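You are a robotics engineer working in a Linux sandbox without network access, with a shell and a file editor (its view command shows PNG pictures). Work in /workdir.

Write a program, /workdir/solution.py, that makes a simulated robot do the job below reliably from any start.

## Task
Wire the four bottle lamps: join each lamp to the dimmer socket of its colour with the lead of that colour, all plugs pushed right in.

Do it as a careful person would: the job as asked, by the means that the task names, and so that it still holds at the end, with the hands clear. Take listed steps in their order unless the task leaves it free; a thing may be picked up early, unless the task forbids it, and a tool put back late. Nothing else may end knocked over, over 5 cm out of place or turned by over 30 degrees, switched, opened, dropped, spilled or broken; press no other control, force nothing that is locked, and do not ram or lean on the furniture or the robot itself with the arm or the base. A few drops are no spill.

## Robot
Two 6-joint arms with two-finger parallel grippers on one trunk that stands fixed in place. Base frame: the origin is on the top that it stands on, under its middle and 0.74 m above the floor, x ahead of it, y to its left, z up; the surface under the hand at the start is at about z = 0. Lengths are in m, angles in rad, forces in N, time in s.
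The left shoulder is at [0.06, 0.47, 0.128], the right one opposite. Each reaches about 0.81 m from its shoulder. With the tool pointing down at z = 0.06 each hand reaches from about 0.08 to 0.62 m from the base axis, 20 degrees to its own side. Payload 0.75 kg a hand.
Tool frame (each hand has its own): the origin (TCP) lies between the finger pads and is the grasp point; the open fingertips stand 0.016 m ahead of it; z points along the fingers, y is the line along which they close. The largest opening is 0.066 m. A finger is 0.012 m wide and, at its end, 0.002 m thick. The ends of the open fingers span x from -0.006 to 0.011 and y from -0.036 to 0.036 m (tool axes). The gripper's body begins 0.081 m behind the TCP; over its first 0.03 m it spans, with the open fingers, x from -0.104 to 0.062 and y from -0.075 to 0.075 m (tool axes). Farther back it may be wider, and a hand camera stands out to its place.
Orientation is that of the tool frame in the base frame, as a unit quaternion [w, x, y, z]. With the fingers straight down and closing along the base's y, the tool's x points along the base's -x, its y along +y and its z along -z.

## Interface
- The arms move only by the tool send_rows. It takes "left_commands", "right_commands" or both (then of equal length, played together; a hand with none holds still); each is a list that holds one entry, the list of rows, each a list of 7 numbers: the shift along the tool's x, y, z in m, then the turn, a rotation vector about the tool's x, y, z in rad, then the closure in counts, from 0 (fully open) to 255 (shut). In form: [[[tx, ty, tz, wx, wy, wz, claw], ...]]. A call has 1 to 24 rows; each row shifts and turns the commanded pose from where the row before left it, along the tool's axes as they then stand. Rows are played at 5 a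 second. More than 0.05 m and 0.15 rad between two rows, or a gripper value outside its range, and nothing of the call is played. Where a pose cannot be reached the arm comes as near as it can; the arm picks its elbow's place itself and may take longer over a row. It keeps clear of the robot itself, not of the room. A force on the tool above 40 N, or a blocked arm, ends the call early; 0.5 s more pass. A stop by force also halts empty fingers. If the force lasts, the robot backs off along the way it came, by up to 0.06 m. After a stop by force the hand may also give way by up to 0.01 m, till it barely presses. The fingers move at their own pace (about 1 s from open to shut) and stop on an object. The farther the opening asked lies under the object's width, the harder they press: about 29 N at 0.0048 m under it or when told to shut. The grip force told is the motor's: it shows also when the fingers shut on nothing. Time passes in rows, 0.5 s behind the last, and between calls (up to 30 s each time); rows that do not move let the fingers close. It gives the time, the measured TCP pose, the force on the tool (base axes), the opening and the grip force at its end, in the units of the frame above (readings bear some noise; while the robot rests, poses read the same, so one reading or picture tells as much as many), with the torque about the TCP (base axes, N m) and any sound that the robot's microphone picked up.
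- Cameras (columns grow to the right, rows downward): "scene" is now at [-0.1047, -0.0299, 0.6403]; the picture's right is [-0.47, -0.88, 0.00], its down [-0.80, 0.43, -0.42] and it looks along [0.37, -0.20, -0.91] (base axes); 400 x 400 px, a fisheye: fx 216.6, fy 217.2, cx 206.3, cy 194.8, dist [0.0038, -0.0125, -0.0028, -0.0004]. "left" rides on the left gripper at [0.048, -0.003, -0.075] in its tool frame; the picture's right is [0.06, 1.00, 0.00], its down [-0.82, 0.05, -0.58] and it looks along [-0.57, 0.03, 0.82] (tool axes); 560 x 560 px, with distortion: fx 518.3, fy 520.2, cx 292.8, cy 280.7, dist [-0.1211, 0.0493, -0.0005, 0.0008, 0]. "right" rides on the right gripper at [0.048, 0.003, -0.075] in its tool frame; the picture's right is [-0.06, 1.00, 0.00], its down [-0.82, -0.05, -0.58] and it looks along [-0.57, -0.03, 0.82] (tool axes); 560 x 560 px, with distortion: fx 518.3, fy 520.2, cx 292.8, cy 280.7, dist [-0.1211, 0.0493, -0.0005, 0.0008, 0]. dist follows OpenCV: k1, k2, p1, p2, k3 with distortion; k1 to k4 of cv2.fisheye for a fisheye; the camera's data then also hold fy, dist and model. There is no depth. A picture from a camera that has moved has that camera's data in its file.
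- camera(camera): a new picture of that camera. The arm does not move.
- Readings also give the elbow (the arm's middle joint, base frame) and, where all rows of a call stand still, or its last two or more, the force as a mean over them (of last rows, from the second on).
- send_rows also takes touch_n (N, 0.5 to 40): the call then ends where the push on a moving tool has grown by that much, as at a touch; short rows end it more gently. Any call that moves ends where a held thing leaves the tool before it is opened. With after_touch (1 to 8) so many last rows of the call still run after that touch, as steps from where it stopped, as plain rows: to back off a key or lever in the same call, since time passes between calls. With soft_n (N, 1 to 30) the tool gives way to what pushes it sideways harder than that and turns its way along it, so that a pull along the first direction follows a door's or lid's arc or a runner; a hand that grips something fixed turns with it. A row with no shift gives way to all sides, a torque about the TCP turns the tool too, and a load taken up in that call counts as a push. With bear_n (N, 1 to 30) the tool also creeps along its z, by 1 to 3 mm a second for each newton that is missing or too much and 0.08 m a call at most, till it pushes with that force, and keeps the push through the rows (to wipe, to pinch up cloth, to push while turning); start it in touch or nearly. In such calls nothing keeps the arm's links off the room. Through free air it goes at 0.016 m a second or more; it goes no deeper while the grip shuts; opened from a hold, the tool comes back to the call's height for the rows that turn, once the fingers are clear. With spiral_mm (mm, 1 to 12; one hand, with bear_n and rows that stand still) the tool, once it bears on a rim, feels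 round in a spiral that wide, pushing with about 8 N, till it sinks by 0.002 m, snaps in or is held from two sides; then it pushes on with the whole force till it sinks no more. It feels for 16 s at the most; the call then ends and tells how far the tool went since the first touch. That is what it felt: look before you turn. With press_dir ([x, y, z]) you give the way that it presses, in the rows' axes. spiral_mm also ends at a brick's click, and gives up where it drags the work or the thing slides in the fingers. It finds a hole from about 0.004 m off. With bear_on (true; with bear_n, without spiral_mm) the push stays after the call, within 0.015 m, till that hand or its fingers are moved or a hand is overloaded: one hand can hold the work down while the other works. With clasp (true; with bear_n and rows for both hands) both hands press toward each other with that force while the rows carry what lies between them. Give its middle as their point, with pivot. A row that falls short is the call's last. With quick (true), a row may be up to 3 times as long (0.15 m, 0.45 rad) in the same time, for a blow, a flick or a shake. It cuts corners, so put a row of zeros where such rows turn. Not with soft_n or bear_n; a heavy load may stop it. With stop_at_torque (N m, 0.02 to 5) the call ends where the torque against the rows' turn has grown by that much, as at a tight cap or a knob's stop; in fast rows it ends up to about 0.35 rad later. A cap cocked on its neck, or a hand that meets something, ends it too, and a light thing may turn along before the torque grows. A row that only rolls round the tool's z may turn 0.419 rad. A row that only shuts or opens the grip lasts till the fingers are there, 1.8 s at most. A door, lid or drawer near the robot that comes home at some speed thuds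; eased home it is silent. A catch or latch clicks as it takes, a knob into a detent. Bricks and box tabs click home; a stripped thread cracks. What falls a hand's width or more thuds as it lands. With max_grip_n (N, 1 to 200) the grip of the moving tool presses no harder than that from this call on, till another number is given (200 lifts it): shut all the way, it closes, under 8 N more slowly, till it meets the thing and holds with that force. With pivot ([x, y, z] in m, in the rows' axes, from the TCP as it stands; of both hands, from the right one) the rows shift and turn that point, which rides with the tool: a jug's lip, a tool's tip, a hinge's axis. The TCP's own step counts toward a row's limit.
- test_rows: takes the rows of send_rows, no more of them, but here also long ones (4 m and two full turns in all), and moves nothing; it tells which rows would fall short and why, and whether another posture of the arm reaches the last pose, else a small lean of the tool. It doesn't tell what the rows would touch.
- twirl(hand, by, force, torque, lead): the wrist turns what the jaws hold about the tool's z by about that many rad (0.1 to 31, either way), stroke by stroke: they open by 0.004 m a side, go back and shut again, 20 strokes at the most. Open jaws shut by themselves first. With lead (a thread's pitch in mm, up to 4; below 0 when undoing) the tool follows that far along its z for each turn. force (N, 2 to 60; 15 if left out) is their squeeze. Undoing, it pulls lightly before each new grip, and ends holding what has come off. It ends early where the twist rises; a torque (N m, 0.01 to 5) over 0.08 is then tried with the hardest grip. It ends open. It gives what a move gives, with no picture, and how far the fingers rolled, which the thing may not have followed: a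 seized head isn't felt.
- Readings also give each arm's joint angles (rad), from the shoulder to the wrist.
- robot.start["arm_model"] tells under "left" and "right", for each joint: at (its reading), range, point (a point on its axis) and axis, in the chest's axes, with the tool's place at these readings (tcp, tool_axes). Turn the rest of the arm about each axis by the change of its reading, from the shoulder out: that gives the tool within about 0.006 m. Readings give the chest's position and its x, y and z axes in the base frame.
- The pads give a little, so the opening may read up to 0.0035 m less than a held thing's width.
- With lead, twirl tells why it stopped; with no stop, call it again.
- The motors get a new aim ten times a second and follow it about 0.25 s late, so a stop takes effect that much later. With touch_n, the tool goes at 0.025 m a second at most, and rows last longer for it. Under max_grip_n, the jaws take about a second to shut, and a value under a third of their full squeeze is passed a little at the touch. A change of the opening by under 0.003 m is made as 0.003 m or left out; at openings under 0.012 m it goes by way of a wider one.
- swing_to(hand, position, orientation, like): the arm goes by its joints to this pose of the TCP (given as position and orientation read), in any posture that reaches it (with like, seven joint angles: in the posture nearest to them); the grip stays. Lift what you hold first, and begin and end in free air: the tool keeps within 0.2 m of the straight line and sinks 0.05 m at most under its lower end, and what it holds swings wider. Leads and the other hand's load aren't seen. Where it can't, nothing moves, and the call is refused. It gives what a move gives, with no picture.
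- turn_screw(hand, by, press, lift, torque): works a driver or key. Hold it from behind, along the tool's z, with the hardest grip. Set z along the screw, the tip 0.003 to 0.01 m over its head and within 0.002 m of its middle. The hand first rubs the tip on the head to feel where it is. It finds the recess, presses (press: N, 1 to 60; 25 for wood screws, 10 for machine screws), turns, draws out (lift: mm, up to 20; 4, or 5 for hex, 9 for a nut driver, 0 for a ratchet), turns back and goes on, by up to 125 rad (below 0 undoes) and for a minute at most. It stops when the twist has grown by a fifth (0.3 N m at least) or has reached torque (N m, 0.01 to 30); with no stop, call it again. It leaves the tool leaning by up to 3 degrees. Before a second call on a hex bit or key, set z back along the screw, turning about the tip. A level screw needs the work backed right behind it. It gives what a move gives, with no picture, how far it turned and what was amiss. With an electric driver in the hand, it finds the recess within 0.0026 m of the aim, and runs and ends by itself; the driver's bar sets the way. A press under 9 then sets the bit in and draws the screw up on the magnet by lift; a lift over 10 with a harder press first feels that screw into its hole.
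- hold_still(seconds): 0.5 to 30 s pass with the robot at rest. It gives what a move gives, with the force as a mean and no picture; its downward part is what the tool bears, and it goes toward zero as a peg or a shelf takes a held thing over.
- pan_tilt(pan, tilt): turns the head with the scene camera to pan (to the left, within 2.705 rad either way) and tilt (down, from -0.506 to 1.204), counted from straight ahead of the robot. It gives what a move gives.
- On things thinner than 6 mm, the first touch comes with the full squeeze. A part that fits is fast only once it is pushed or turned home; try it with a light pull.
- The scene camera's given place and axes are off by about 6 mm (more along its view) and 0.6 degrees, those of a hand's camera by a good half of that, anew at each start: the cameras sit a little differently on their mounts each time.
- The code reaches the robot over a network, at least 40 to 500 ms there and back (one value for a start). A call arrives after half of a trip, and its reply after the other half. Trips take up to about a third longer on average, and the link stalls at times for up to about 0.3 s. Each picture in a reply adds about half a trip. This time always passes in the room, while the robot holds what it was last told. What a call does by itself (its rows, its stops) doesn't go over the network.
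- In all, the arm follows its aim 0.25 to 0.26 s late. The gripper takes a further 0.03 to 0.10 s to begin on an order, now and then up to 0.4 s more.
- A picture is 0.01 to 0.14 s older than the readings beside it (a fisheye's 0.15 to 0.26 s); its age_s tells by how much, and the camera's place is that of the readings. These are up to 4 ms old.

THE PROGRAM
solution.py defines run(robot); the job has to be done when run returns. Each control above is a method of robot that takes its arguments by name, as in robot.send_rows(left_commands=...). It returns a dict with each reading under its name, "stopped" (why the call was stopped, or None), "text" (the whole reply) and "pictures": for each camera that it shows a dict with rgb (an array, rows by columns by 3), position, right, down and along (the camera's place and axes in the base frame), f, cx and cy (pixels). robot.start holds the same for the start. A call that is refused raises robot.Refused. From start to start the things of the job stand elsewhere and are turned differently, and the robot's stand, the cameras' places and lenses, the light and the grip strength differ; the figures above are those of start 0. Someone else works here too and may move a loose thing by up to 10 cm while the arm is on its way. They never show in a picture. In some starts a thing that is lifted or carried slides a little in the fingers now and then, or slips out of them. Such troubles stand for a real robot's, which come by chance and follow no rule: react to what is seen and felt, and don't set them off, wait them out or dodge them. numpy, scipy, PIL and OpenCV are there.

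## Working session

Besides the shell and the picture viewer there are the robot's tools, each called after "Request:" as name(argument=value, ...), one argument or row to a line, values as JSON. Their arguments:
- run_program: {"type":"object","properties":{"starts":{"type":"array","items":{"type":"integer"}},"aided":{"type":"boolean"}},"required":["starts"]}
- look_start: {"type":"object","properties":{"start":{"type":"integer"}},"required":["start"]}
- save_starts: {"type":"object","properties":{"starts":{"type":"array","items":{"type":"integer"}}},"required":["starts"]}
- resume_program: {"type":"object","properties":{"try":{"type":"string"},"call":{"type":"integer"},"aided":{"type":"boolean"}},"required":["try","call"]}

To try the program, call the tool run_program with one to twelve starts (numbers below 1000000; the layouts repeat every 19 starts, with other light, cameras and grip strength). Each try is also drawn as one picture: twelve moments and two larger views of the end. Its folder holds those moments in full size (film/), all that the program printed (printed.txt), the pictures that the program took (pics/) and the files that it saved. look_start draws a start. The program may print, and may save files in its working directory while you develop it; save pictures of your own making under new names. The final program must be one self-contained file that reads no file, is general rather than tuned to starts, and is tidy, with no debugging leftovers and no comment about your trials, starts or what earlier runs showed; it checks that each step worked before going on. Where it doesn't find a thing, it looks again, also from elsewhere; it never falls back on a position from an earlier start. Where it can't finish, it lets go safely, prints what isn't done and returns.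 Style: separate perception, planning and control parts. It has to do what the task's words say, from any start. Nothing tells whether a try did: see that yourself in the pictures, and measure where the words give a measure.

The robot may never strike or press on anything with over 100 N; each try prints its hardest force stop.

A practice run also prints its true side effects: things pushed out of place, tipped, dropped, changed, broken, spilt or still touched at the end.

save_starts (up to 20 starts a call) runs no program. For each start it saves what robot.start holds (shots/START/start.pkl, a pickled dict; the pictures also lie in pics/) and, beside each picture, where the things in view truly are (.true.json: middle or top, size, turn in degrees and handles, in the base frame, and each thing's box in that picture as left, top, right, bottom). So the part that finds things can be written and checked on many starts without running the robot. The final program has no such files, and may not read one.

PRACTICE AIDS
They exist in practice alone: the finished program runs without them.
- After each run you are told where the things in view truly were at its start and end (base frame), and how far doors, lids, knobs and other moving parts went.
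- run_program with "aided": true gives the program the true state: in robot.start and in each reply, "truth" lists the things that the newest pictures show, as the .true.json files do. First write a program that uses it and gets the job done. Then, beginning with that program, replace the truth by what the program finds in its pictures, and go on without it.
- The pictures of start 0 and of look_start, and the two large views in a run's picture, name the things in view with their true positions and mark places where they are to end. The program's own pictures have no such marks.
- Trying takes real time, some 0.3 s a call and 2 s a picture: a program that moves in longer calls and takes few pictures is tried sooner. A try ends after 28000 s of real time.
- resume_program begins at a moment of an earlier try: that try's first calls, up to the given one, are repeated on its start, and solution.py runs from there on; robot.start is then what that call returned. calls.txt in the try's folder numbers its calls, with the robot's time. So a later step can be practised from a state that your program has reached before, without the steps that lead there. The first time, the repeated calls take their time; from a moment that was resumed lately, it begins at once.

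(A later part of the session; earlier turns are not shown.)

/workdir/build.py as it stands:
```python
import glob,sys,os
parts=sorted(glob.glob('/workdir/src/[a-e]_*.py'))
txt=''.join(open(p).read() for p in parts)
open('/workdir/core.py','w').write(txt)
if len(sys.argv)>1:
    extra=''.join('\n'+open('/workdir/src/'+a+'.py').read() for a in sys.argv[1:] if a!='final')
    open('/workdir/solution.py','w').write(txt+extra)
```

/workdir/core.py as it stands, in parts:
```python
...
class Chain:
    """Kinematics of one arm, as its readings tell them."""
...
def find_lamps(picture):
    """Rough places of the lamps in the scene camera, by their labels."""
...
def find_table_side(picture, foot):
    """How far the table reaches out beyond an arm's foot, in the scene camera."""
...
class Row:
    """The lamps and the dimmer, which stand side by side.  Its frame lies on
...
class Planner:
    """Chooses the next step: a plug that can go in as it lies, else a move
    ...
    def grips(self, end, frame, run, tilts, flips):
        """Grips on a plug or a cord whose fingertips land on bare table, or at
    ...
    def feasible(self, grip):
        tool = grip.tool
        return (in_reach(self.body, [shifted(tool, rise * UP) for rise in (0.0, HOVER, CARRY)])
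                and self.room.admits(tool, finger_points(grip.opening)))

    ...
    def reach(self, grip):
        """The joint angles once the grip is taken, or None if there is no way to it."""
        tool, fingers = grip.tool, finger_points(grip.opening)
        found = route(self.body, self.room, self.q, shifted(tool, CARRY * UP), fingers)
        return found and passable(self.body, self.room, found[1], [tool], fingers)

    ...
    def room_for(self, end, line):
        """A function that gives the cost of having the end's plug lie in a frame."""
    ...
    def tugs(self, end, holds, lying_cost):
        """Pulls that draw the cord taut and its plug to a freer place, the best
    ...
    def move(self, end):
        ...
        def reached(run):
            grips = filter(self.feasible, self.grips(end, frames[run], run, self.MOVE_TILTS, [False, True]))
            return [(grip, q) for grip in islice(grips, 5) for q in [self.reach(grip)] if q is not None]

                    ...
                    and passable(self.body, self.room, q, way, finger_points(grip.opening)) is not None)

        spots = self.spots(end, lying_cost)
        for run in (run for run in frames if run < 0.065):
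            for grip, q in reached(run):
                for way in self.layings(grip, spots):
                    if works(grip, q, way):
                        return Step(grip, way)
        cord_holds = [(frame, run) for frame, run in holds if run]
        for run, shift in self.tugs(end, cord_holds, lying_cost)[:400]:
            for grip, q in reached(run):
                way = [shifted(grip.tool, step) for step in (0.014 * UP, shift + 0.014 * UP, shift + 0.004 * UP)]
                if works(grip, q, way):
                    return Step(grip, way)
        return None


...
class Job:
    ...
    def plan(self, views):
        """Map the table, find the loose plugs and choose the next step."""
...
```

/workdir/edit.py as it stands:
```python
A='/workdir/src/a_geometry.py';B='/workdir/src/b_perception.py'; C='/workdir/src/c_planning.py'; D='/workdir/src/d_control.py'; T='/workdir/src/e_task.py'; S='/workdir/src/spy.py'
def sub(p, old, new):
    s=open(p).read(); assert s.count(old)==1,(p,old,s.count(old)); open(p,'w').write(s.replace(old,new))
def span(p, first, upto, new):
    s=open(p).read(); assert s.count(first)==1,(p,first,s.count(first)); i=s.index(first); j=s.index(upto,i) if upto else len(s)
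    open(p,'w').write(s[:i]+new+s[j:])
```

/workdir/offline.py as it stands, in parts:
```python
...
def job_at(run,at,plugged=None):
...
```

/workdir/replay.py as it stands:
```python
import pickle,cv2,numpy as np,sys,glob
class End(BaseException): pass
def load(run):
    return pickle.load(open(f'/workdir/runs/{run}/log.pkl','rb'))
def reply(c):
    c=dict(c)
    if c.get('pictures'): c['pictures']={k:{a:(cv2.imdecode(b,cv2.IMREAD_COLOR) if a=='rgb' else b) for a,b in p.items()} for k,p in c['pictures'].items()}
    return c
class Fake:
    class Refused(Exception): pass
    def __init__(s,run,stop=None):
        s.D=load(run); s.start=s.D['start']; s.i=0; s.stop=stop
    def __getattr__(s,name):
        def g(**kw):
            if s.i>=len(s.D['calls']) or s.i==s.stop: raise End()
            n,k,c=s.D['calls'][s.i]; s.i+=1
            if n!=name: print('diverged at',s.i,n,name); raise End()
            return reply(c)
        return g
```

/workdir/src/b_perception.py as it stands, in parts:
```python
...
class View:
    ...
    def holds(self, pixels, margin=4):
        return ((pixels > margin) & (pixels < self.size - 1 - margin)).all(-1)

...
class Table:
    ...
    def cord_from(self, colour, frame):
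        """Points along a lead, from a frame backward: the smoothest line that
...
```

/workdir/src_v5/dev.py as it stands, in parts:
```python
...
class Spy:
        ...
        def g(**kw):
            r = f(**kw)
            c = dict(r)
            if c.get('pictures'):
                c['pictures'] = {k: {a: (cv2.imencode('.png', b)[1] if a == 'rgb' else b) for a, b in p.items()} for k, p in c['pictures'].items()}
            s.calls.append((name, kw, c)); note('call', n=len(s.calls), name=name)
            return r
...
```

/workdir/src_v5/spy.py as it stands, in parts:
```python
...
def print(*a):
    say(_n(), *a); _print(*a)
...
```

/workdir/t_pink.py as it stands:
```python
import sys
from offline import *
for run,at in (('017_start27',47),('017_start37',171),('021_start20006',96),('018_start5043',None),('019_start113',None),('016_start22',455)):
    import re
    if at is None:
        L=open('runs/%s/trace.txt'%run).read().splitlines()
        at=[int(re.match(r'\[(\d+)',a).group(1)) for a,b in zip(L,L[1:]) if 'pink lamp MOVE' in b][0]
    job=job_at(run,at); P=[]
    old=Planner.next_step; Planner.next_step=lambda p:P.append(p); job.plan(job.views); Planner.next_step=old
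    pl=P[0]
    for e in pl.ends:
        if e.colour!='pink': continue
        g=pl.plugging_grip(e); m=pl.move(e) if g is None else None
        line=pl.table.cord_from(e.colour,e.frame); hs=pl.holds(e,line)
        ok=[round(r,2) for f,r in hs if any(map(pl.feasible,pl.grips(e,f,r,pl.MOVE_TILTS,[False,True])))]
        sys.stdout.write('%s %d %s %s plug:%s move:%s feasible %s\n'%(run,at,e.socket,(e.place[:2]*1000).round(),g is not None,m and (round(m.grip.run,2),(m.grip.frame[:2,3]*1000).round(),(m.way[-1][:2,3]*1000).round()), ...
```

```bash
cd /workdir && cat > t_pink2.py <<'E'
import sys
from offline import *
W=lambda *a: sys.stdout.write(' '.join(map(str,a))+'\n')
for run,at in (('017_start27',47),('017_start37',171),('021_start20006',96)):
    job=job_at(run,at); P=[]
    old=Planner.next_step; Planner.next_step=lambda p:P.append(p); job.plan(job.views); Planner.next_step=old
    pl=P[0]; e=[e for e in pl.ends if e.socket==('pink','lamp')][0]
    line=pl.table.cord_from(e.colour,e.frame); hs=pl.holds(e,line)
    tg=pl.tugs(e,[h for h in hs if h[1]],pl.room_for(e,line))
    W(run,len(tg),'first rank by run',{round(r,2):i for i,(r,s) in reversed(list(enumerate(tg))) if r>0.195})
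    for f,r in hs:
        gs=[g for g in pl.grips(e,f,r,pl.MOVE_TILTS,[False,True]) if pl.feasible(g)]
        if gs: W('  ',round(r,2),(f[:2,3]*1000).round(),[(round(np.degrees(g.tilt)),g.flip,pl.reach(g) is not None) for g in gs[:5]])
E
python3 t_pink2.py
```

```text
017_start27 1291 first rank by run {0.2: 281, 0.24: 448, 0.21: 318, 0.23: 401, 0.22: 356}
   0.21 [235. 121.] [(15, False, True), (30, False, True), (15, False, True), (15, False, True), (30, False, True)]
   0.22 [234. 111.] [(15, False, True), (30, False, True), (42, False, True), (-15, True, True), (15, False, True)]
   0.23 [237. 102.] [(15, False, True), (30, False, True), (42, False, True), (-15, True, True), (15, False, True)]
   0.24 [241.  93.] [(15, False, True), (30, False, True), (42, False, True), (-15, True, True), (15, False, True)]
017_start37 1476 first rank by run {0.21: 326, 0.2: 291, 0.24: 510, 0.22: 368, 0.23: 432}
   0.21 [257. 131.] [(15, False, True), (30, False, True), (42, False, True), (15, False, True), (30, False, True)]
   0.22 [256. 121.] [(15, False, True), (30, False, True), (42, False, True), (-15, True, True), (15, False, True)]
   0.23 [257. 112.] [(15, False, True), (30, False, True), (42, False, True), (-15, True, True), (15, False, True)]
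   0.24 [262. 102.] [(15, False, True), (30, False, True), (42, False, True), (-15, True, True), (15, False, True)]
021_start20006 1394 first rank by run {0.21: 301, 0.2: 274, 0.24: 446, 0.23: 401, 0.22: 344}
   0.21 [258. 131.] [(30, False, True), (42, False, True), (15, False, True), (30, False, True), (42, False, True)]
   0.22 [256. 121.] [(15, False, True), (30, False, True), (42, False, True), (-15, True, True), (15, False, True)]
   0.23 [258. 111.] [(15, False, True), (30, False, True), (42, False, True), (-15, True, True), (15, False, True)]
   0.24 [262. 102.] [(15, False, True), (30, False, True), (42, False, True), (-15, True, True), (15, False, True)]
```

```bash
cd /workdir && python3 - <<'E'
from edit import *
sub(C,"""        cord_holds = [(frame, run) for frame, run in holds if run]
        for run, shift in self.tugs(end, cord_holds, lying_cost)[:400]:
""","""        tugs = self.tugs(end, [(frame, run) for frame, run in holds if run], lying_cost)
        for run, shift in islice((tug for tug in tugs if reached(tug[0])), 300):
""")
E
python3 build.py dev spy && sed -i "s/,('018_start5043',None)//" t_pink.py && time python3 t_pink.py | grep lamp | cut -c1-170
```

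```text
017_start27 47 ('pink', 'lamp') [411.  95.] plug:False move:(0.24, array([241.,  93.]), array([169., -41.])) feasible [0.21, 0.22, 0.23, 0.24]
017_start37 171 ('pink', 'lamp') [432.  97.] plug:False move:(0.23, array([257., 112.]), array([184., -22.])) feasible [0.21, 0.22, 0.23, 0.24]
021_start20006 96 ('pink', 'lamp') [433.  97.] plug:False move:(0.23, array([258., 111.]), array([184., -23.])) feasible [0.21, 0.22, 0.23, 0.24]
019_start113 276 ('pink', 'lamp') [432.  98.] plug:False move:(0.23, array([257., 112.]), array([183., -22.])) feasible [0.21, 0.22, 0.23, 0.24]
016_start22 455 ('pink', 'lamp') [312.  35.] plug:True move:None feasible [0.0, 0.04, 0.05, 0.06, 0.07, 0.08, 0.09, 0.1, 0.11, 0.12, 0.13, 0.14, 0.15, 0.16, 0.17]
real	0m38.791s
user	0m39.718s
sys	0m0.564s
```

Request:
save_starts(
  starts=[30000,30001,30002,30003,30004,30005,30006,30007,30008,30009,30010,30011,30012,30013,30014,30015,30016,30017,30018,30019],
)

```text
shots/30000: start.pkl, pics/000_scene.true.json, pics/000_right.true.json, pics/000_left.true.json
shots/30001: start.pkl, pics/000_scene.true.json, pics/000_right.true.json, pics/000_left.true.json
shots/30002: start.pkl, pics/000_scene.true.json, pics/000_right.true.json, pics/000_left.true.json
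shots/30003: start.pkl, pics/000_scene.true.json, pics/000_right.true.json, pics/000_left.true.json
shots/30004: start.pkl, pics/000_scene.true.json, pics/000_right.true.json, pics/000_left.true.json
shots/30005: start.pkl, pics/000_scene.true.json, pics/000_right.true.json, pics/000_left.true.json
shots/30006: start.pkl, pics/000_scene.true.json, pics/000_right.true.json, pics/000_left.true.json
shots/30007: start.pkl, pics/000_scene.true.json, pics/000_right.true.json, pics/000_left.true.json
shots/30008: start.pkl, pics/000_scene.true.json, pics/000_right.true.json, pics/000_left.true.json
shots/30009: start.pkl, pics/000_scene.true.json, pics/000_right.true.json, pics/000_left.true.json
shots/30010: start.pkl, pics/000_scene.true.json, pics/000_right.true.json, pics/000_left.true.json
shots/30011: start.pkl, pics/000_scene.true.json, pics/000_right.true.json, pics/000_left.true.json
shots/30012: start.pkl, pics/000_scene.true.json, pics/000_right.true.json, pics/000_left.true.json
shots/30013: start.pkl, pics/000_scene.true.json, pics/000_right.true.json, pics/000_left.true.json
shots/30014: start.pkl, pics/000_scene.true.json, pics/000_right.true.json, pics/000_left.true.json
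shots/30015: start.pkl, pics/000_scene.true.json, pics/000_right.true.json, pics/000_left.true.json
shots/30016: start.pkl, pics/000_scene.true.json, pics/000_right.true.json, pics/000_left.true.json
shots/30017: start.pkl, pics/000_scene.true.json, pics/000_right.true.json, pics/000_left.true.json
shots/30018: start.pkl, pics/000_scene.true.json, pics/000_right.true.json, pics/000_left.true.json
shots/30019: start.pkl, pics/000_scene.true.json, pics/000_right.true.json, pics/000_left.true.json
```

Request:
save_starts(
  starts=[30020,30021,30022,30023,30024,30025,30026,30027,30028,30029,30030,30031,30032,30033,30034,30035,30036,30037,30038,30039],
)

```text
shots/30020: start.pkl, pics/000_scene.true.json, pics/000_right.true.json, pics/000_left.true.json
shots/30021: start.pkl, pics/000_scene.true.json, pics/000_right.true.json, pics/000_left.true.json
shots/30022: start.pkl, pics/000_scene.true.json, pics/000_right.true.json, pics/000_left.true.json
shots/30023: start.pkl, pics/000_scene.true.json, pics/000_right.true.json, pics/000_left.true.json
shots/30024: start.pkl, pics/000_scene.true.json, pics/000_right.true.json, pics/000_left.true.json
shots/30025: start.pkl, pics/000_scene.true.json, pics/000_right.true.json, pics/000_left.true.json
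shots/30026: start.pkl, pics/000_scene.true.json, pics/000_right.true.json, pics/000_left.true.json
shots/30027: start.pkl, pics/000_scene.true.json, pics/000_right.true.json, pics/000_left.true.json
shots/30028: start.pkl, pics/000_scene.true.json, pics/000_right.true.json, pics/000_left.true.json
shots/30029: start.pkl, pics/000_scene.true.json, pics/000_right.true.json, pics/000_left.true.json
shots/30030: start.pkl, pics/000_scene.true.json, pics/000_right.true.json, pics/000_left.true.json
shots/30031: start.pkl, pics/000_scene.true.json, pics/000_right.true.json, pics/000_left.true.json
shots/30032: start.pkl, pics/000_scene.true.json, pics/000_right.true.json, pics/000_left.true.json
shots/30033: start.pkl, pics/000_scene.true.json, pics/000_right.true.json, pics/000_left.true.json
shots/30034: start.pkl, pics/000_scene.true.json, pics/000_right.true.json, pics/000_left.true.json
shots/30035: start.pkl, pics/000_scene.true.json, pics/000_right.true.json, pics/000_left.true.json
shots/30036: start.pkl, pics/000_scene.true.json, pics/000_right.true.json, pics/000_left.true.json
shots/30037: start.pkl, pics/000_scene.true.json, pics/000_right.true.json, pics/000_left.true.json
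shots/30038: start.pkl, pics/000_scene.true.json, pics/000_right.true.json, pics/000_left.true.json
shots/30039: start.pkl, pics/000_scene.true.json, pics/000_right.true.json, pics/000_left.true.json
```

```bash
cd /workdir && cat > t_scene.py <<'E'
import glob,pickle,numpy as np
from core import *
import replay
rows=[]
starts=[(p,pickle.load(open(p,'rb'))) for p in sorted(glob.glob('shots/*/start.pkl'))]
starts+=[(r,replay.load(r[5:])['start']) for r in sorted(glob.glob('runs/01[6-9]_*'))]
for p,s in starts:
    pic=s['pictures']['scene']; L=find_lamps(pic)
    if L is None: print(p,'no lamps'); continue
    ch=Chain(s,'right'); row=Row(L,ch.points[0]); side=find_table_side(pic,ch.points[0])
    y0=-0.21 if abs(row.frame[1,3]+0.21)<abs(row.frame[1,3]+0.16) else -0.16
    true=(-y0+0.475)+ch.points[0][1]
    rows.append((len(L),row.frame[0,3]*1000,(row.frame[1,3]-y0)*1000,np.degrees(row.yaw),(row.ends[1]-row.ends[0])*1000,(side-true)*1000,y0))
R=np.array(rows); np.set_printoptions(precision=1,suppress=True)
print(len(R),'n x dy yaw len side-err'); print(R.min(0)); print(np.median(R,0)); print(R.max(0))
E
python3 t_scene.py
```

```text
shots/30031/start.pkl no lamps
96 n x dy yaw len side-err
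[  3.  360.4 -24.5  -0.1 426.5 -26.2  -0.2]
[  4.  435.9   6.2   1.2 508.8  -2.1  -0.2]
[  4.  464.6  87.6  19.8 704.1  64.   -0.2]
```

```bash
cd /workdir && cat t_scene.py && wc -l src/*.py && grep -n "def find_lamps" -A70 src/b_perception.py
```

```text
import glob,pickle,numpy as np
from core import *
import replay
rows=[]
starts=[(p,pickle.load(open(p,'rb'))) for p in sorted(glob.glob('shots/*/start.pkl'))]
starts+=[(r,replay.load(r[5:])['start']) for r in sorted(glob.glob('runs/01[6-9]_*'))]
for p,s in starts:
    pic=s['pictures']['scene']; L=find_lamps(pic)
    if L is None: print(p,'no lamps'); continue
    ch=Chain(s,'right'); row=Row(L,ch.points[0]); side=find_table_side(pic,ch.points[0])
    y0=-0.21 if abs(row.frame[1,3]+0.21)<abs(row.frame[1,3]+0.16) else -0.16
    true=(-y0+0.475)+ch.points[0][1]
    rows.append((len(L),row.frame[0,3]*1000,(row.frame[1,3]-y0)*1000,np.degrees(row.yaw),(row.ends[1]-row.ends[0])*1000,(side-true)*1000,y0))
R=np.array(rows); np.set_printoptions(precision=1,suppress=True)
print(len(R),'n x dy yaw len side-err'); print(R.min(0)); print(np.median(R,0)); print(R.max(0))
   225 src/a_geometry.py
   610 src/b_perception.py
   522 src/c_planning.py
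   129 src/d_control.py
    26 src/dev.py
   362 src/e_task.py
     1 src/short.py
    20 src/slip.py
    79 src/spy.py
     8 src/weak.py
    69 src/x1.py
    25 src/x2.py
    37 src/x3.py
  2113 total
118:def find_lamps(picture):
119-    """Rough places of the lamps in the scene camera, by their labels."""
120-    view, lamps = View(picture, told_pose(picture)), {}
121-    for colour, mask in view.masks.items():
122-        solid = ndimage.binary_fill_holes(mask & (view.sat > 0.3))
123-        solid &= ndimage.binary_closing(mask, np.ones((3, 3)))
124-        depth = ndimage.gaussian_filter(ndimage.distance_transform_edt(solid), 1.5)
125-        peaks = np.argwhere((depth == ndimage.maximum_filter(depth, 15)) & (depth > 2))
126-        if len(peaks):
127-            places = view.on_plane(peaks[:, ::-1], LABEL_HEIGHT * UP)
128-            lamps[colour] = list(zip(depth[tuple(peaks.T)], places))
129-    if len(lamps) < 3:
130-        return None
131-    middle = np.median([max(found, key=lambda f: f[0])[1] for found in lamps.values()], 0)
132-    best = [max(found, key=lambda f: f[0] - 8 * np.linalg.norm(f[1] - middle))[1]
133-            for found in lamps.values()]
134-    return np.array(best)
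135-
136-
137-def find_table_side(picture, foot):
138-    """How far the table reaches out beyond an arm's foot, in the scene camera."""
139-    view = View(picture, told_pose(picture))
140-    lit = view.value > 0.1
141-    places, colours = view.on_plane(np.argwhere(lit)[:, ::-1], 0 * UP), cv2.blur(view.image, (3, 3))[lit]
142-    ahead, outward = places[:, 0] - foot[0], (places[:, 1] - foot[1]) * np.sign(foot[1])
143-    tint, strip = colours / colours.sum(1, keepdims=True), (ahead > 0.14) & (ahead < 0.39)
144-    table = np.linalg.norm(tint - np.median(tint[strip & (np.abs(outward + 0.1) < 0.2)], 0), axis=1) < 0.06
145-    for far in np.arange(FOOT[0], 0.3, 0.004):
146-        band = table[strip & (np.abs(outward - far) < 0.008)]
147-        if band.sum() <= 0.4 * len(band):
148-            break
149-    return far
150-
151-
152-def find_sockets(view):
153-    """The pixel of each empty socket's hole, under (colour, 'lamp' or 'dimmer')."""
154-    found = {}
155-    for colour, mask in view.masks.items():
156-        filled = ndimage.binary_fill_holes(mask)
157-        faces, holes = ndimage.label(filled)[0], ndimage.label(filled & ~mask)[0]
158-        for number, box in enumerate(ndimage.find_objects(holes), 1):
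159-            box = tuple(slice(max(s.start - 3, 0), s.stop + 3) for s in box)
160-            hole = holes[box] == number
161-            if not 4 <= hole.sum() <= 4000:
162-                continue
163-            hole = ndimage.binary_dilation(hole)
164-            value = view.value[box]
165-            bright = np.median(value[ndimage.binary_dilation(hole, iterations=2) & ~hole])
166-            dark = value[hole].min()
167-            if dark > 0.55 * bright:
168-                continue
169-            weight = np.clip(((bright - value) / (bright - dark) - 0.35) / 0.3, 0, 1) * hole
170-            pixel = np.array(ndimage.center_of_mass(weight))[::-1] + [box[1].start, box[0].start]
171-            face = faces == faces[box][hole].max()
172-            size = np.sqrt(face.sum() / np.pi)
173-            middle = np.array(ndimage.center_of_mass(face))[::-1]
174-            if np.linalg.norm(middle - pixel) > 0.2 * size or not 6 < face.sum() / weight.sum() < 45:
175-                continue
176-            away = ndimage.distance_transform_edt(~face)
177-            around = (away > 2) & (away < 3 + 0.1 * size) & (view.value > 0.25)
178-            if around.any():
179-                found[colour, "dimmer" if np.median(view.sat[around]) < 0.3 else "lamp"] = pixel
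180-    return found
181-
182-
183-def find_fingers(views):
184-    """The open fingers, which stay dark in pictures from several places: their
185-    mask and the pixels of their tips' corners, or None."""
186-    value = np.percentile([view.value for view in views], 75, axis=0)
187-    limit = 0.62 * np.median(value[:len(value) // 5])
188-    dark = ndimage.label(ndimage.binary_opening(value < limit, np.ones((3, 3))))[0]
```

```bash
cd /workdir && cat src/a_geometry.py && sed -n 1,117p src/b_perception.py
```

```text
"""Wire four bottle lamps to the dimmer, each with the lead of its colour.

One arm does the job.  It calibrates itself on the sockets with its hand
camera, takes each plug from the table by its body, measures how the plug
sits in the fingers and pushes it straight into its socket.

All poses are 4 x 4 matrices in the base frame.
"""
from collections import Counter
from contextlib import suppress
from dataclasses import dataclass
from functools import cached_property, lru_cache
from itertools import islice, product

import cv2
import numpy as np
from scipy import ndimage
from scipy.spatial import ConvexHull
from scipy.spatial.transform import Rotation

COLOURS = ("pink", "yellow", "green", "blue")
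UP = np.array([0.0, 0.0, 1.0])

# The things of the job (m).
SOCKET_HEIGHT = 0.032
LABEL_HEIGHT = 0.097
PLUG_RADIUS = 0.006
PLUG_HALF = 0.013           # half the length of a plug's body
PIN_LENGTH = 0.010
CORD_RADIUS = 0.002
CORD_LENGTH = 0.36
LINK = 0.01                 # spacing of the points that stand for a cord
ARCH = ([0.03, 0.17], [0.033, 0.003])   # a plugged cord's height by its distance from the row

# The arm and its hand (m, tool axes).
FOOT = (0.105, 0.14)        # radius and height of the arm's foot
FULL_OPENING = 0.066
PLUG_GRIP = (0.008, 0.0135)     # openings at which it holds a plug's body
CORD_GRIP = (0.001, 0.007)
TIP_CORNER = np.array([0.0067, FULL_OPENING / 2, 0.016])


# --------------------------------------------------------------------------
# Geometry
# --------------------------------------------------------------------------

def unit(v):
    return v / np.linalg.norm(v, axis=-1, keepdims=True)


def pose(axes=np.eye(3), place=(0.0, 0.0, 0.0)):
    out = np.eye(4)
    out[:3, :3], out[:3, 3] = axes, place
    return out


def motion(step):
    """The pose made by a step: a shift and a rotation vector."""
    return pose(Rotation.from_rotvec(step[3:]).as_matrix(), step[:3])


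def shifted(frame, shift):
    return pose(frame[:3, :3], frame[:3, 3] + shift)


def apply(frame, points):
    return np.asarray(points) @ frame[:3, :3].T + frame[:3, 3]


def within(frame, points):
    """Points of the base frame in the axes of the given frame."""
    return (np.asarray(points) - frame[:3, 3]) @ frame[:3, :3]


def difference(goal, frame):
    """Shift and rotation vector (base axes) that take frame to goal."""
    turn = Rotation.from_matrix(goal[:3, :3] @ frame[:3, :3].T).as_rotvec()
    return np.r_[goal[:3, 3] - frame[:3, 3], turn]


def between(start, goal, part):
    step = difference(goal, start) * part
    return pose(Rotation.from_rotvec(step[3:]).as_matrix() @ start[:3, :3],
                start[:3, 3] + step[:3])


def heading(yaw):
    return np.stack([np.cos(yaw), np.sin(yaw), np.zeros_like(yaw, float)], -1)


def level(place, yaw, pitch=0.0):
    """A frame whose x points along a heading, dipping by pitch."""
    return pose(Rotation.from_euler("ZY", [yaw, pitch]).as_matrix(), place)


def yaw_of(direction):
    return float(np.arctan2(direction[1], direction[0]))


def wrap(angle):
    return (angle + np.pi) % (2 * np.pi) - np.pi


def tool_pose(place, yaw, tilt, roll=0.0):
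    """Fingers down, then tilted so that they point toward the heading."""
    axes = Rotation.from_euler("ZXY", [yaw, roll, -tilt]).as_matrix()
    return pose(axes @ np.diag([-1.0, 1.0, -1.0]), place)


def fit(residuals, guess, rounds=8):
    """Gauss-Newton.  residuals(x) gives measured terms, which may hold
    outliers, and prior terms, both in standard deviations."""
    x = np.array(guess, float)
    for _ in range(rounds):
        measured, prior = residuals(x)
        now = np.r_[measured, prior]
        slope = np.stack([np.concatenate(residuals(x + d)) - now
                          for d in np.eye(len(x)) * 1e-6], 1) / 1e-6
        scale = max(1.5, 2.5 * np.median(np.abs(measured)))
        weight = np.r_[1 / np.hypot(1, measured / scale), np.ones(len(prior))]
        step = np.linalg.lstsq(slope * weight[:, None], -now * weight, rcond=None)[0]
        x += step
        if np.abs(step).max() < 2e-5:
            break
    return x


class Chain:
    """Kinematics of one arm, as its readings tell them."""

    def __init__(self, start, side):
        self.outward = 1 if side == "left" else -1
        self.side_room = np.inf     # how far out from the arm's foot a wall may stand
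        model = start["arm_model"][side]
        chest = np.array(start["chest position"])
        ranges = np.array(model["range"])
        self.used = np.flatnonzero(ranges[:, 1] > ranges[:, 0])
        self.low, self.high = ranges[self.used].T
        self.at = np.array(model["at"])[self.used]
        self.points = np.array(model["point"])[self.used] + chest
        self.axes = unit(np.array(model["axis"])[self.used])
        tool_axes = Rotation.from_matrix(np.array(model["tool_axes"]).T)
        self.home = pose(tool_axes.as_matrix(), np.array(model["tcp"]) + chest)
        self.twists = np.zeros((6, 4, 4))
        for twist, point, axis in zip(self.twists, self.points, self.axes):
            twist[:3, :3] = np.cross(np.eye(3), axis)
            twist[:3, 3] = np.cross(point, axis)
        self.squares = self.twists @ self.twists
        self.straight = self.tool(np.zeros(6))
        links = self.links(np.zeros(6))
        hinges = [apply(link, point) for link, point in zip(links, self.points)]
        self.senses = np.sign([np.sum(link[:3, :3] @ axis) for link, axis in zip(links, self.axes)])
        self.shoulder, self.wrist = hinges[1], within(self.straight, hinges[4])
        self.upper_arm, self.forearm = hinges[2] - hinges[1], hinges[4] - hinges[2]

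    def links(self, q):
        angle = (q - self.at)[..., None, None]
        turns = np.eye(4) + np.sin(angle) * self.twists + (1 - np.cos(angle)) * self.squares
        out = [turns[..., 0, :, :]]
        for joint in range(1, 6):
            out.append(out[-1] @ turns[..., joint, :, :])
        return out

    def tool(self, q):
        return self.links(q)[-1] @ self.home

    def jacobian(self, q):
        links = np.array(self.links(q))
        axes = np.einsum("jab,jb->ja", links[:, :3, :3], self.axes)
        points = np.einsum("jab,jb->ja", links[:, :3, :3], self.points) + links[:, :3, 3]
        tcp = (links[-1] @ self.home)[:3, 3]
        return np.vstack([np.cross(axes, tcp - points).T, axes.T])

    def posture(self, goals):
        """Joint angles for an array of poses, with the elbow up and the wrist
        bent down; NaN where a pose is too far."""
        reach = goals[:, :3, :3] @ self.wrist + goals[:, :3, 3] - self.shoulder
        far = np.linalg.norm(reach, axis=1)
        a, b = np.linalg.norm(self.upper_arm), np.linalg.norm(self.forearm)
        cosine = (far ** 2 - a * a - b * b) / (2 * a * b)
        bend = np.arccos(np.clip(cosine, -1, 1))
        lean = np.arccos(reach[:, 2] / far) - np.arctan2(b * np.sin(bend), a + b * cosine)
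        crook = np.arctan2(self.upper_arm[0], self.upper_arm[2])
        waist = np.arctan2(reach[:, 1], reach[:, 0])
        forearm = Rotation.from_euler("ZY", np.c_[waist, lean + bend]).as_matrix()
        hand = forearm.transpose(0, 2, 1) @ goals[:, :3, :3] @ self.straight[:3, :3].T
        q = np.c_[waist, lean - crook, bend + crook, np.arctan2(hand[:, 1, 2], hand[:, 0, 2]),
                  np.arccos(np.clip(hand[:, 2, 2], -1, 1)), np.arctan2(hand[:, 2, 1], -hand[:, 2, 0])]
        return np.where(np.abs(cosine[:, None]) < 1, q * self.senses, np.nan)

    def refined(self, q, goal):
        """The joint angles close to q that give the pose."""
        return q + np.linalg.lstsq(self.jacobian(q), difference(goal, self.tool(q)), rcond=0.005)[0]


class Body:
    """Where hand and camera truly are: the chain with its errors, which are
    joint offsets, the seat of the camera and the seat of the arm."""

    SPREAD = np.r_[0.02, 0.02, 0.02, 0.06, 0.06, 0.06,
                   0.003, 0.003, 0.005, 0.007, 0.007, 0.007,
                   0.003, 0.003, 0.003, 0.008, 0.008, 0.008]

    def __init__(self, chain, mount, errors=np.zeros(18)):
        self.chain, self.told_mount, self.errors = chain, mount, errors
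        self.offsets = errors[:6]
        self.mount = mount @ motion(errors[6:12])
        foot = chain.points[0]
        self.seat = pose(place=foot) @ motion(errors[12:]) @ pose(place=-foot)

    def with_errors(self, errors):
        return Body(self.chain, self.told_mount, errors)

    def tool(self, q):
        return self.seat @ self.chain.tool(q + self.offsets)

    def camera(self, q):
        return self.tool(q) @ self.mount

    def posture(self, goals):
        return self.chain.posture(np.linalg.inv(self.seat) @ np.array(goals)) - self.offsets

    def jacobian(self, q):
        return self.chain.jacobian(q + self.offsets)


# --------------------------------------------------------------------------
# Perception
# --------------------------------------------------------------------------

def told_pose(picture):
    axes = np.array([picture["right"], picture["down"], picture["along"]]).T
    return pose(Rotation.from_matrix(axes).as_matrix(), picture["position"])


class Lens:
    """Maps points in a camera's axes to pixels and back."""

    def __init__(self, picture):
        self.focal = np.array([picture["f"], picture["fy"]])
        self.centre = np.array([picture["cx"], picture["cy"]])
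        self.matrix = np.array([[self.focal[0], 0, self.centre[0]],
                                [0, self.focal[1], self.centre[1]], [0, 0, 1.0]])
        self.dist = np.array(picture["dist"], float)
        self.fisheye = picture["model"] == "fisheye"

    def pixels(self, points):
        """For the hand camera; points far outside the view stay outside."""
        flat = np.clip(points[..., :2] / np.maximum(points[..., 2:], 1e-3), -3, 3)
        x, y = flat[..., 0], flat[..., 1]
        k1, k2, p1, p2, k3 = self.dist
        r2 = x * x + y * y
        gain = 1 + r2 * (k1 + r2 * (k2 + r2 * k3))
        bent = np.stack([x * gain + 2 * p1 * x * y + p2 * (r2 + 2 * x * x),
                         y * gain + 2 * p2 * x * y + p1 * (r2 + 2 * y * y)], -1)
        return bent * self.focal + self.centre

    def rays(self, pixels):
        undistort = cv2.fisheye.undistortPoints if self.fisheye else cv2.undistortPoints
        flat = undistort(np.array(pixels, float).reshape(-1, 1, 2), self.matrix, self.dist)[:, 0]
        return unit(np.c_[flat, np.ones(len(flat))])


def disc(radius):
    return cv2.getStructuringElement(cv2.MORPH_ELLIPSE, (2 * radius + 1,) * 2)


def closed(mask, radius):
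    """The mask with its narrow gaps filled."""
    return cv2.morphologyEx(mask.astype(np.uint8), cv2.MORPH_CLOSE, disc(radius)) > 0


class View:
    """A picture, sorted by colour, with the pose that it was taken from."""

    def __init__(self, picture, camera, joints=None):
        self.lens, self.camera, self.joints = Lens(picture), camera, joints
        self.image = picture["rgb"].astype(np.float32) / 255
        self.size = np.array(self.image.shape[1::-1])
        smooth = cv2.GaussianBlur(self.image, (0, 0), 0.8)
        hue, sat, self.value = cv2.split(cv2.cvtColor(smooth, cv2.COLOR_RGB2HSV))
        self.sat = sat
        lit = self.value > 0.2
        self.masks = {
            "pink": lit & (((hue > 330) | (hue < 4)) & (sat > 0.3)
                           | (hue > 295) & (hue <= 330) & (sat > 0.17)),
            "yellow": lit & (hue < 68) & ((hue > 41) & (sat > 0.36) | (hue > 36) & (sat > 0.6)),
            "green": lit & (hue > 85) & (hue < 175) & (sat > 0.2),
            "blue": lit & (hue > 180) & (hue < 228) & (sat > 0.26)}
        gleam = (self.value > 0.8) & ~np.any(list(self.masks.values()), 0)
        for mask in self.masks.values():
            mask |= gleam & closed(mask, 5)

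    @cached_property
    def sockets(self):
        return find_sockets(self)

    def pixels(self, points):
        return self.lens.pixels(within(self.camera, points))

    def holds(self, pixels, margin=4):
        return ((pixels > margin) & (pixels < self.size - 1 - margin)).all(-1)

    def on_plane(self, pixels, point, normal=UP):
        """Where the rays of these pixels meet a plane."""
        rays = self.lens.rays(pixels) @ self.camera[:3, :3].T
        eye = self.camera[:3, 3]
        return eye + rays * (((point - eye) @ normal) / (rays @ normal))[:, None]


def sample(image, pixels):
    """The image's values at an array of pixels."""
    pixels = np.asarray(pixels, np.float32)
    grid = pixels if pixels.ndim == 3 else pixels.reshape(-1, 1, 2)
    out = cv2.remap(image.astype(np.float32), grid, None, cv2.INTER_LINEAR)
    return out.reshape(pixels.shape[:-1] + image.shape[2:])


def find_edges(view, mask, pixels, normals, reach):
    """How far along each outward normal the mask's colour ends (NaN where it
    does not)."""
    step = 0.25
    run = np.arange(-reach - 4, reach + 4 + step / 2, step)
    lines = pixels[:, None] + run[None, :, None] * normals[:, None]
    inside, colours = sample(mask, lines) > 0.5, sample(view.image, lines)
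    found = np.full(len(pixels), np.nan)
    for i, colour in enumerate(colours):
        ends = np.flatnonzero(inside[i, 14:-15] & ~inside[i, 15:-14]) + 14
        if not len(ends):
            continue
        k = ends[np.argmin(np.abs(run[ends]))]
        if not view.holds(lines[i, k]):
            continue
        for _ in range(2):
            beyond = colour[k + 9:k + 14].mean(0)
            contrast = colour[k - 13:k - 8].mean(0) - beyond
            share = (colour[k - 9:k + 10] - beyond) @ contrast / (contrast @ contrast + 1e-6)
            found[i] = run[k - 9] + step * (np.clip(share, 0, 1).sum() - 0.5)
            k = int(np.clip(round((found[i] - run[0]) / step), 14, len(run) - 15))
    return found
```

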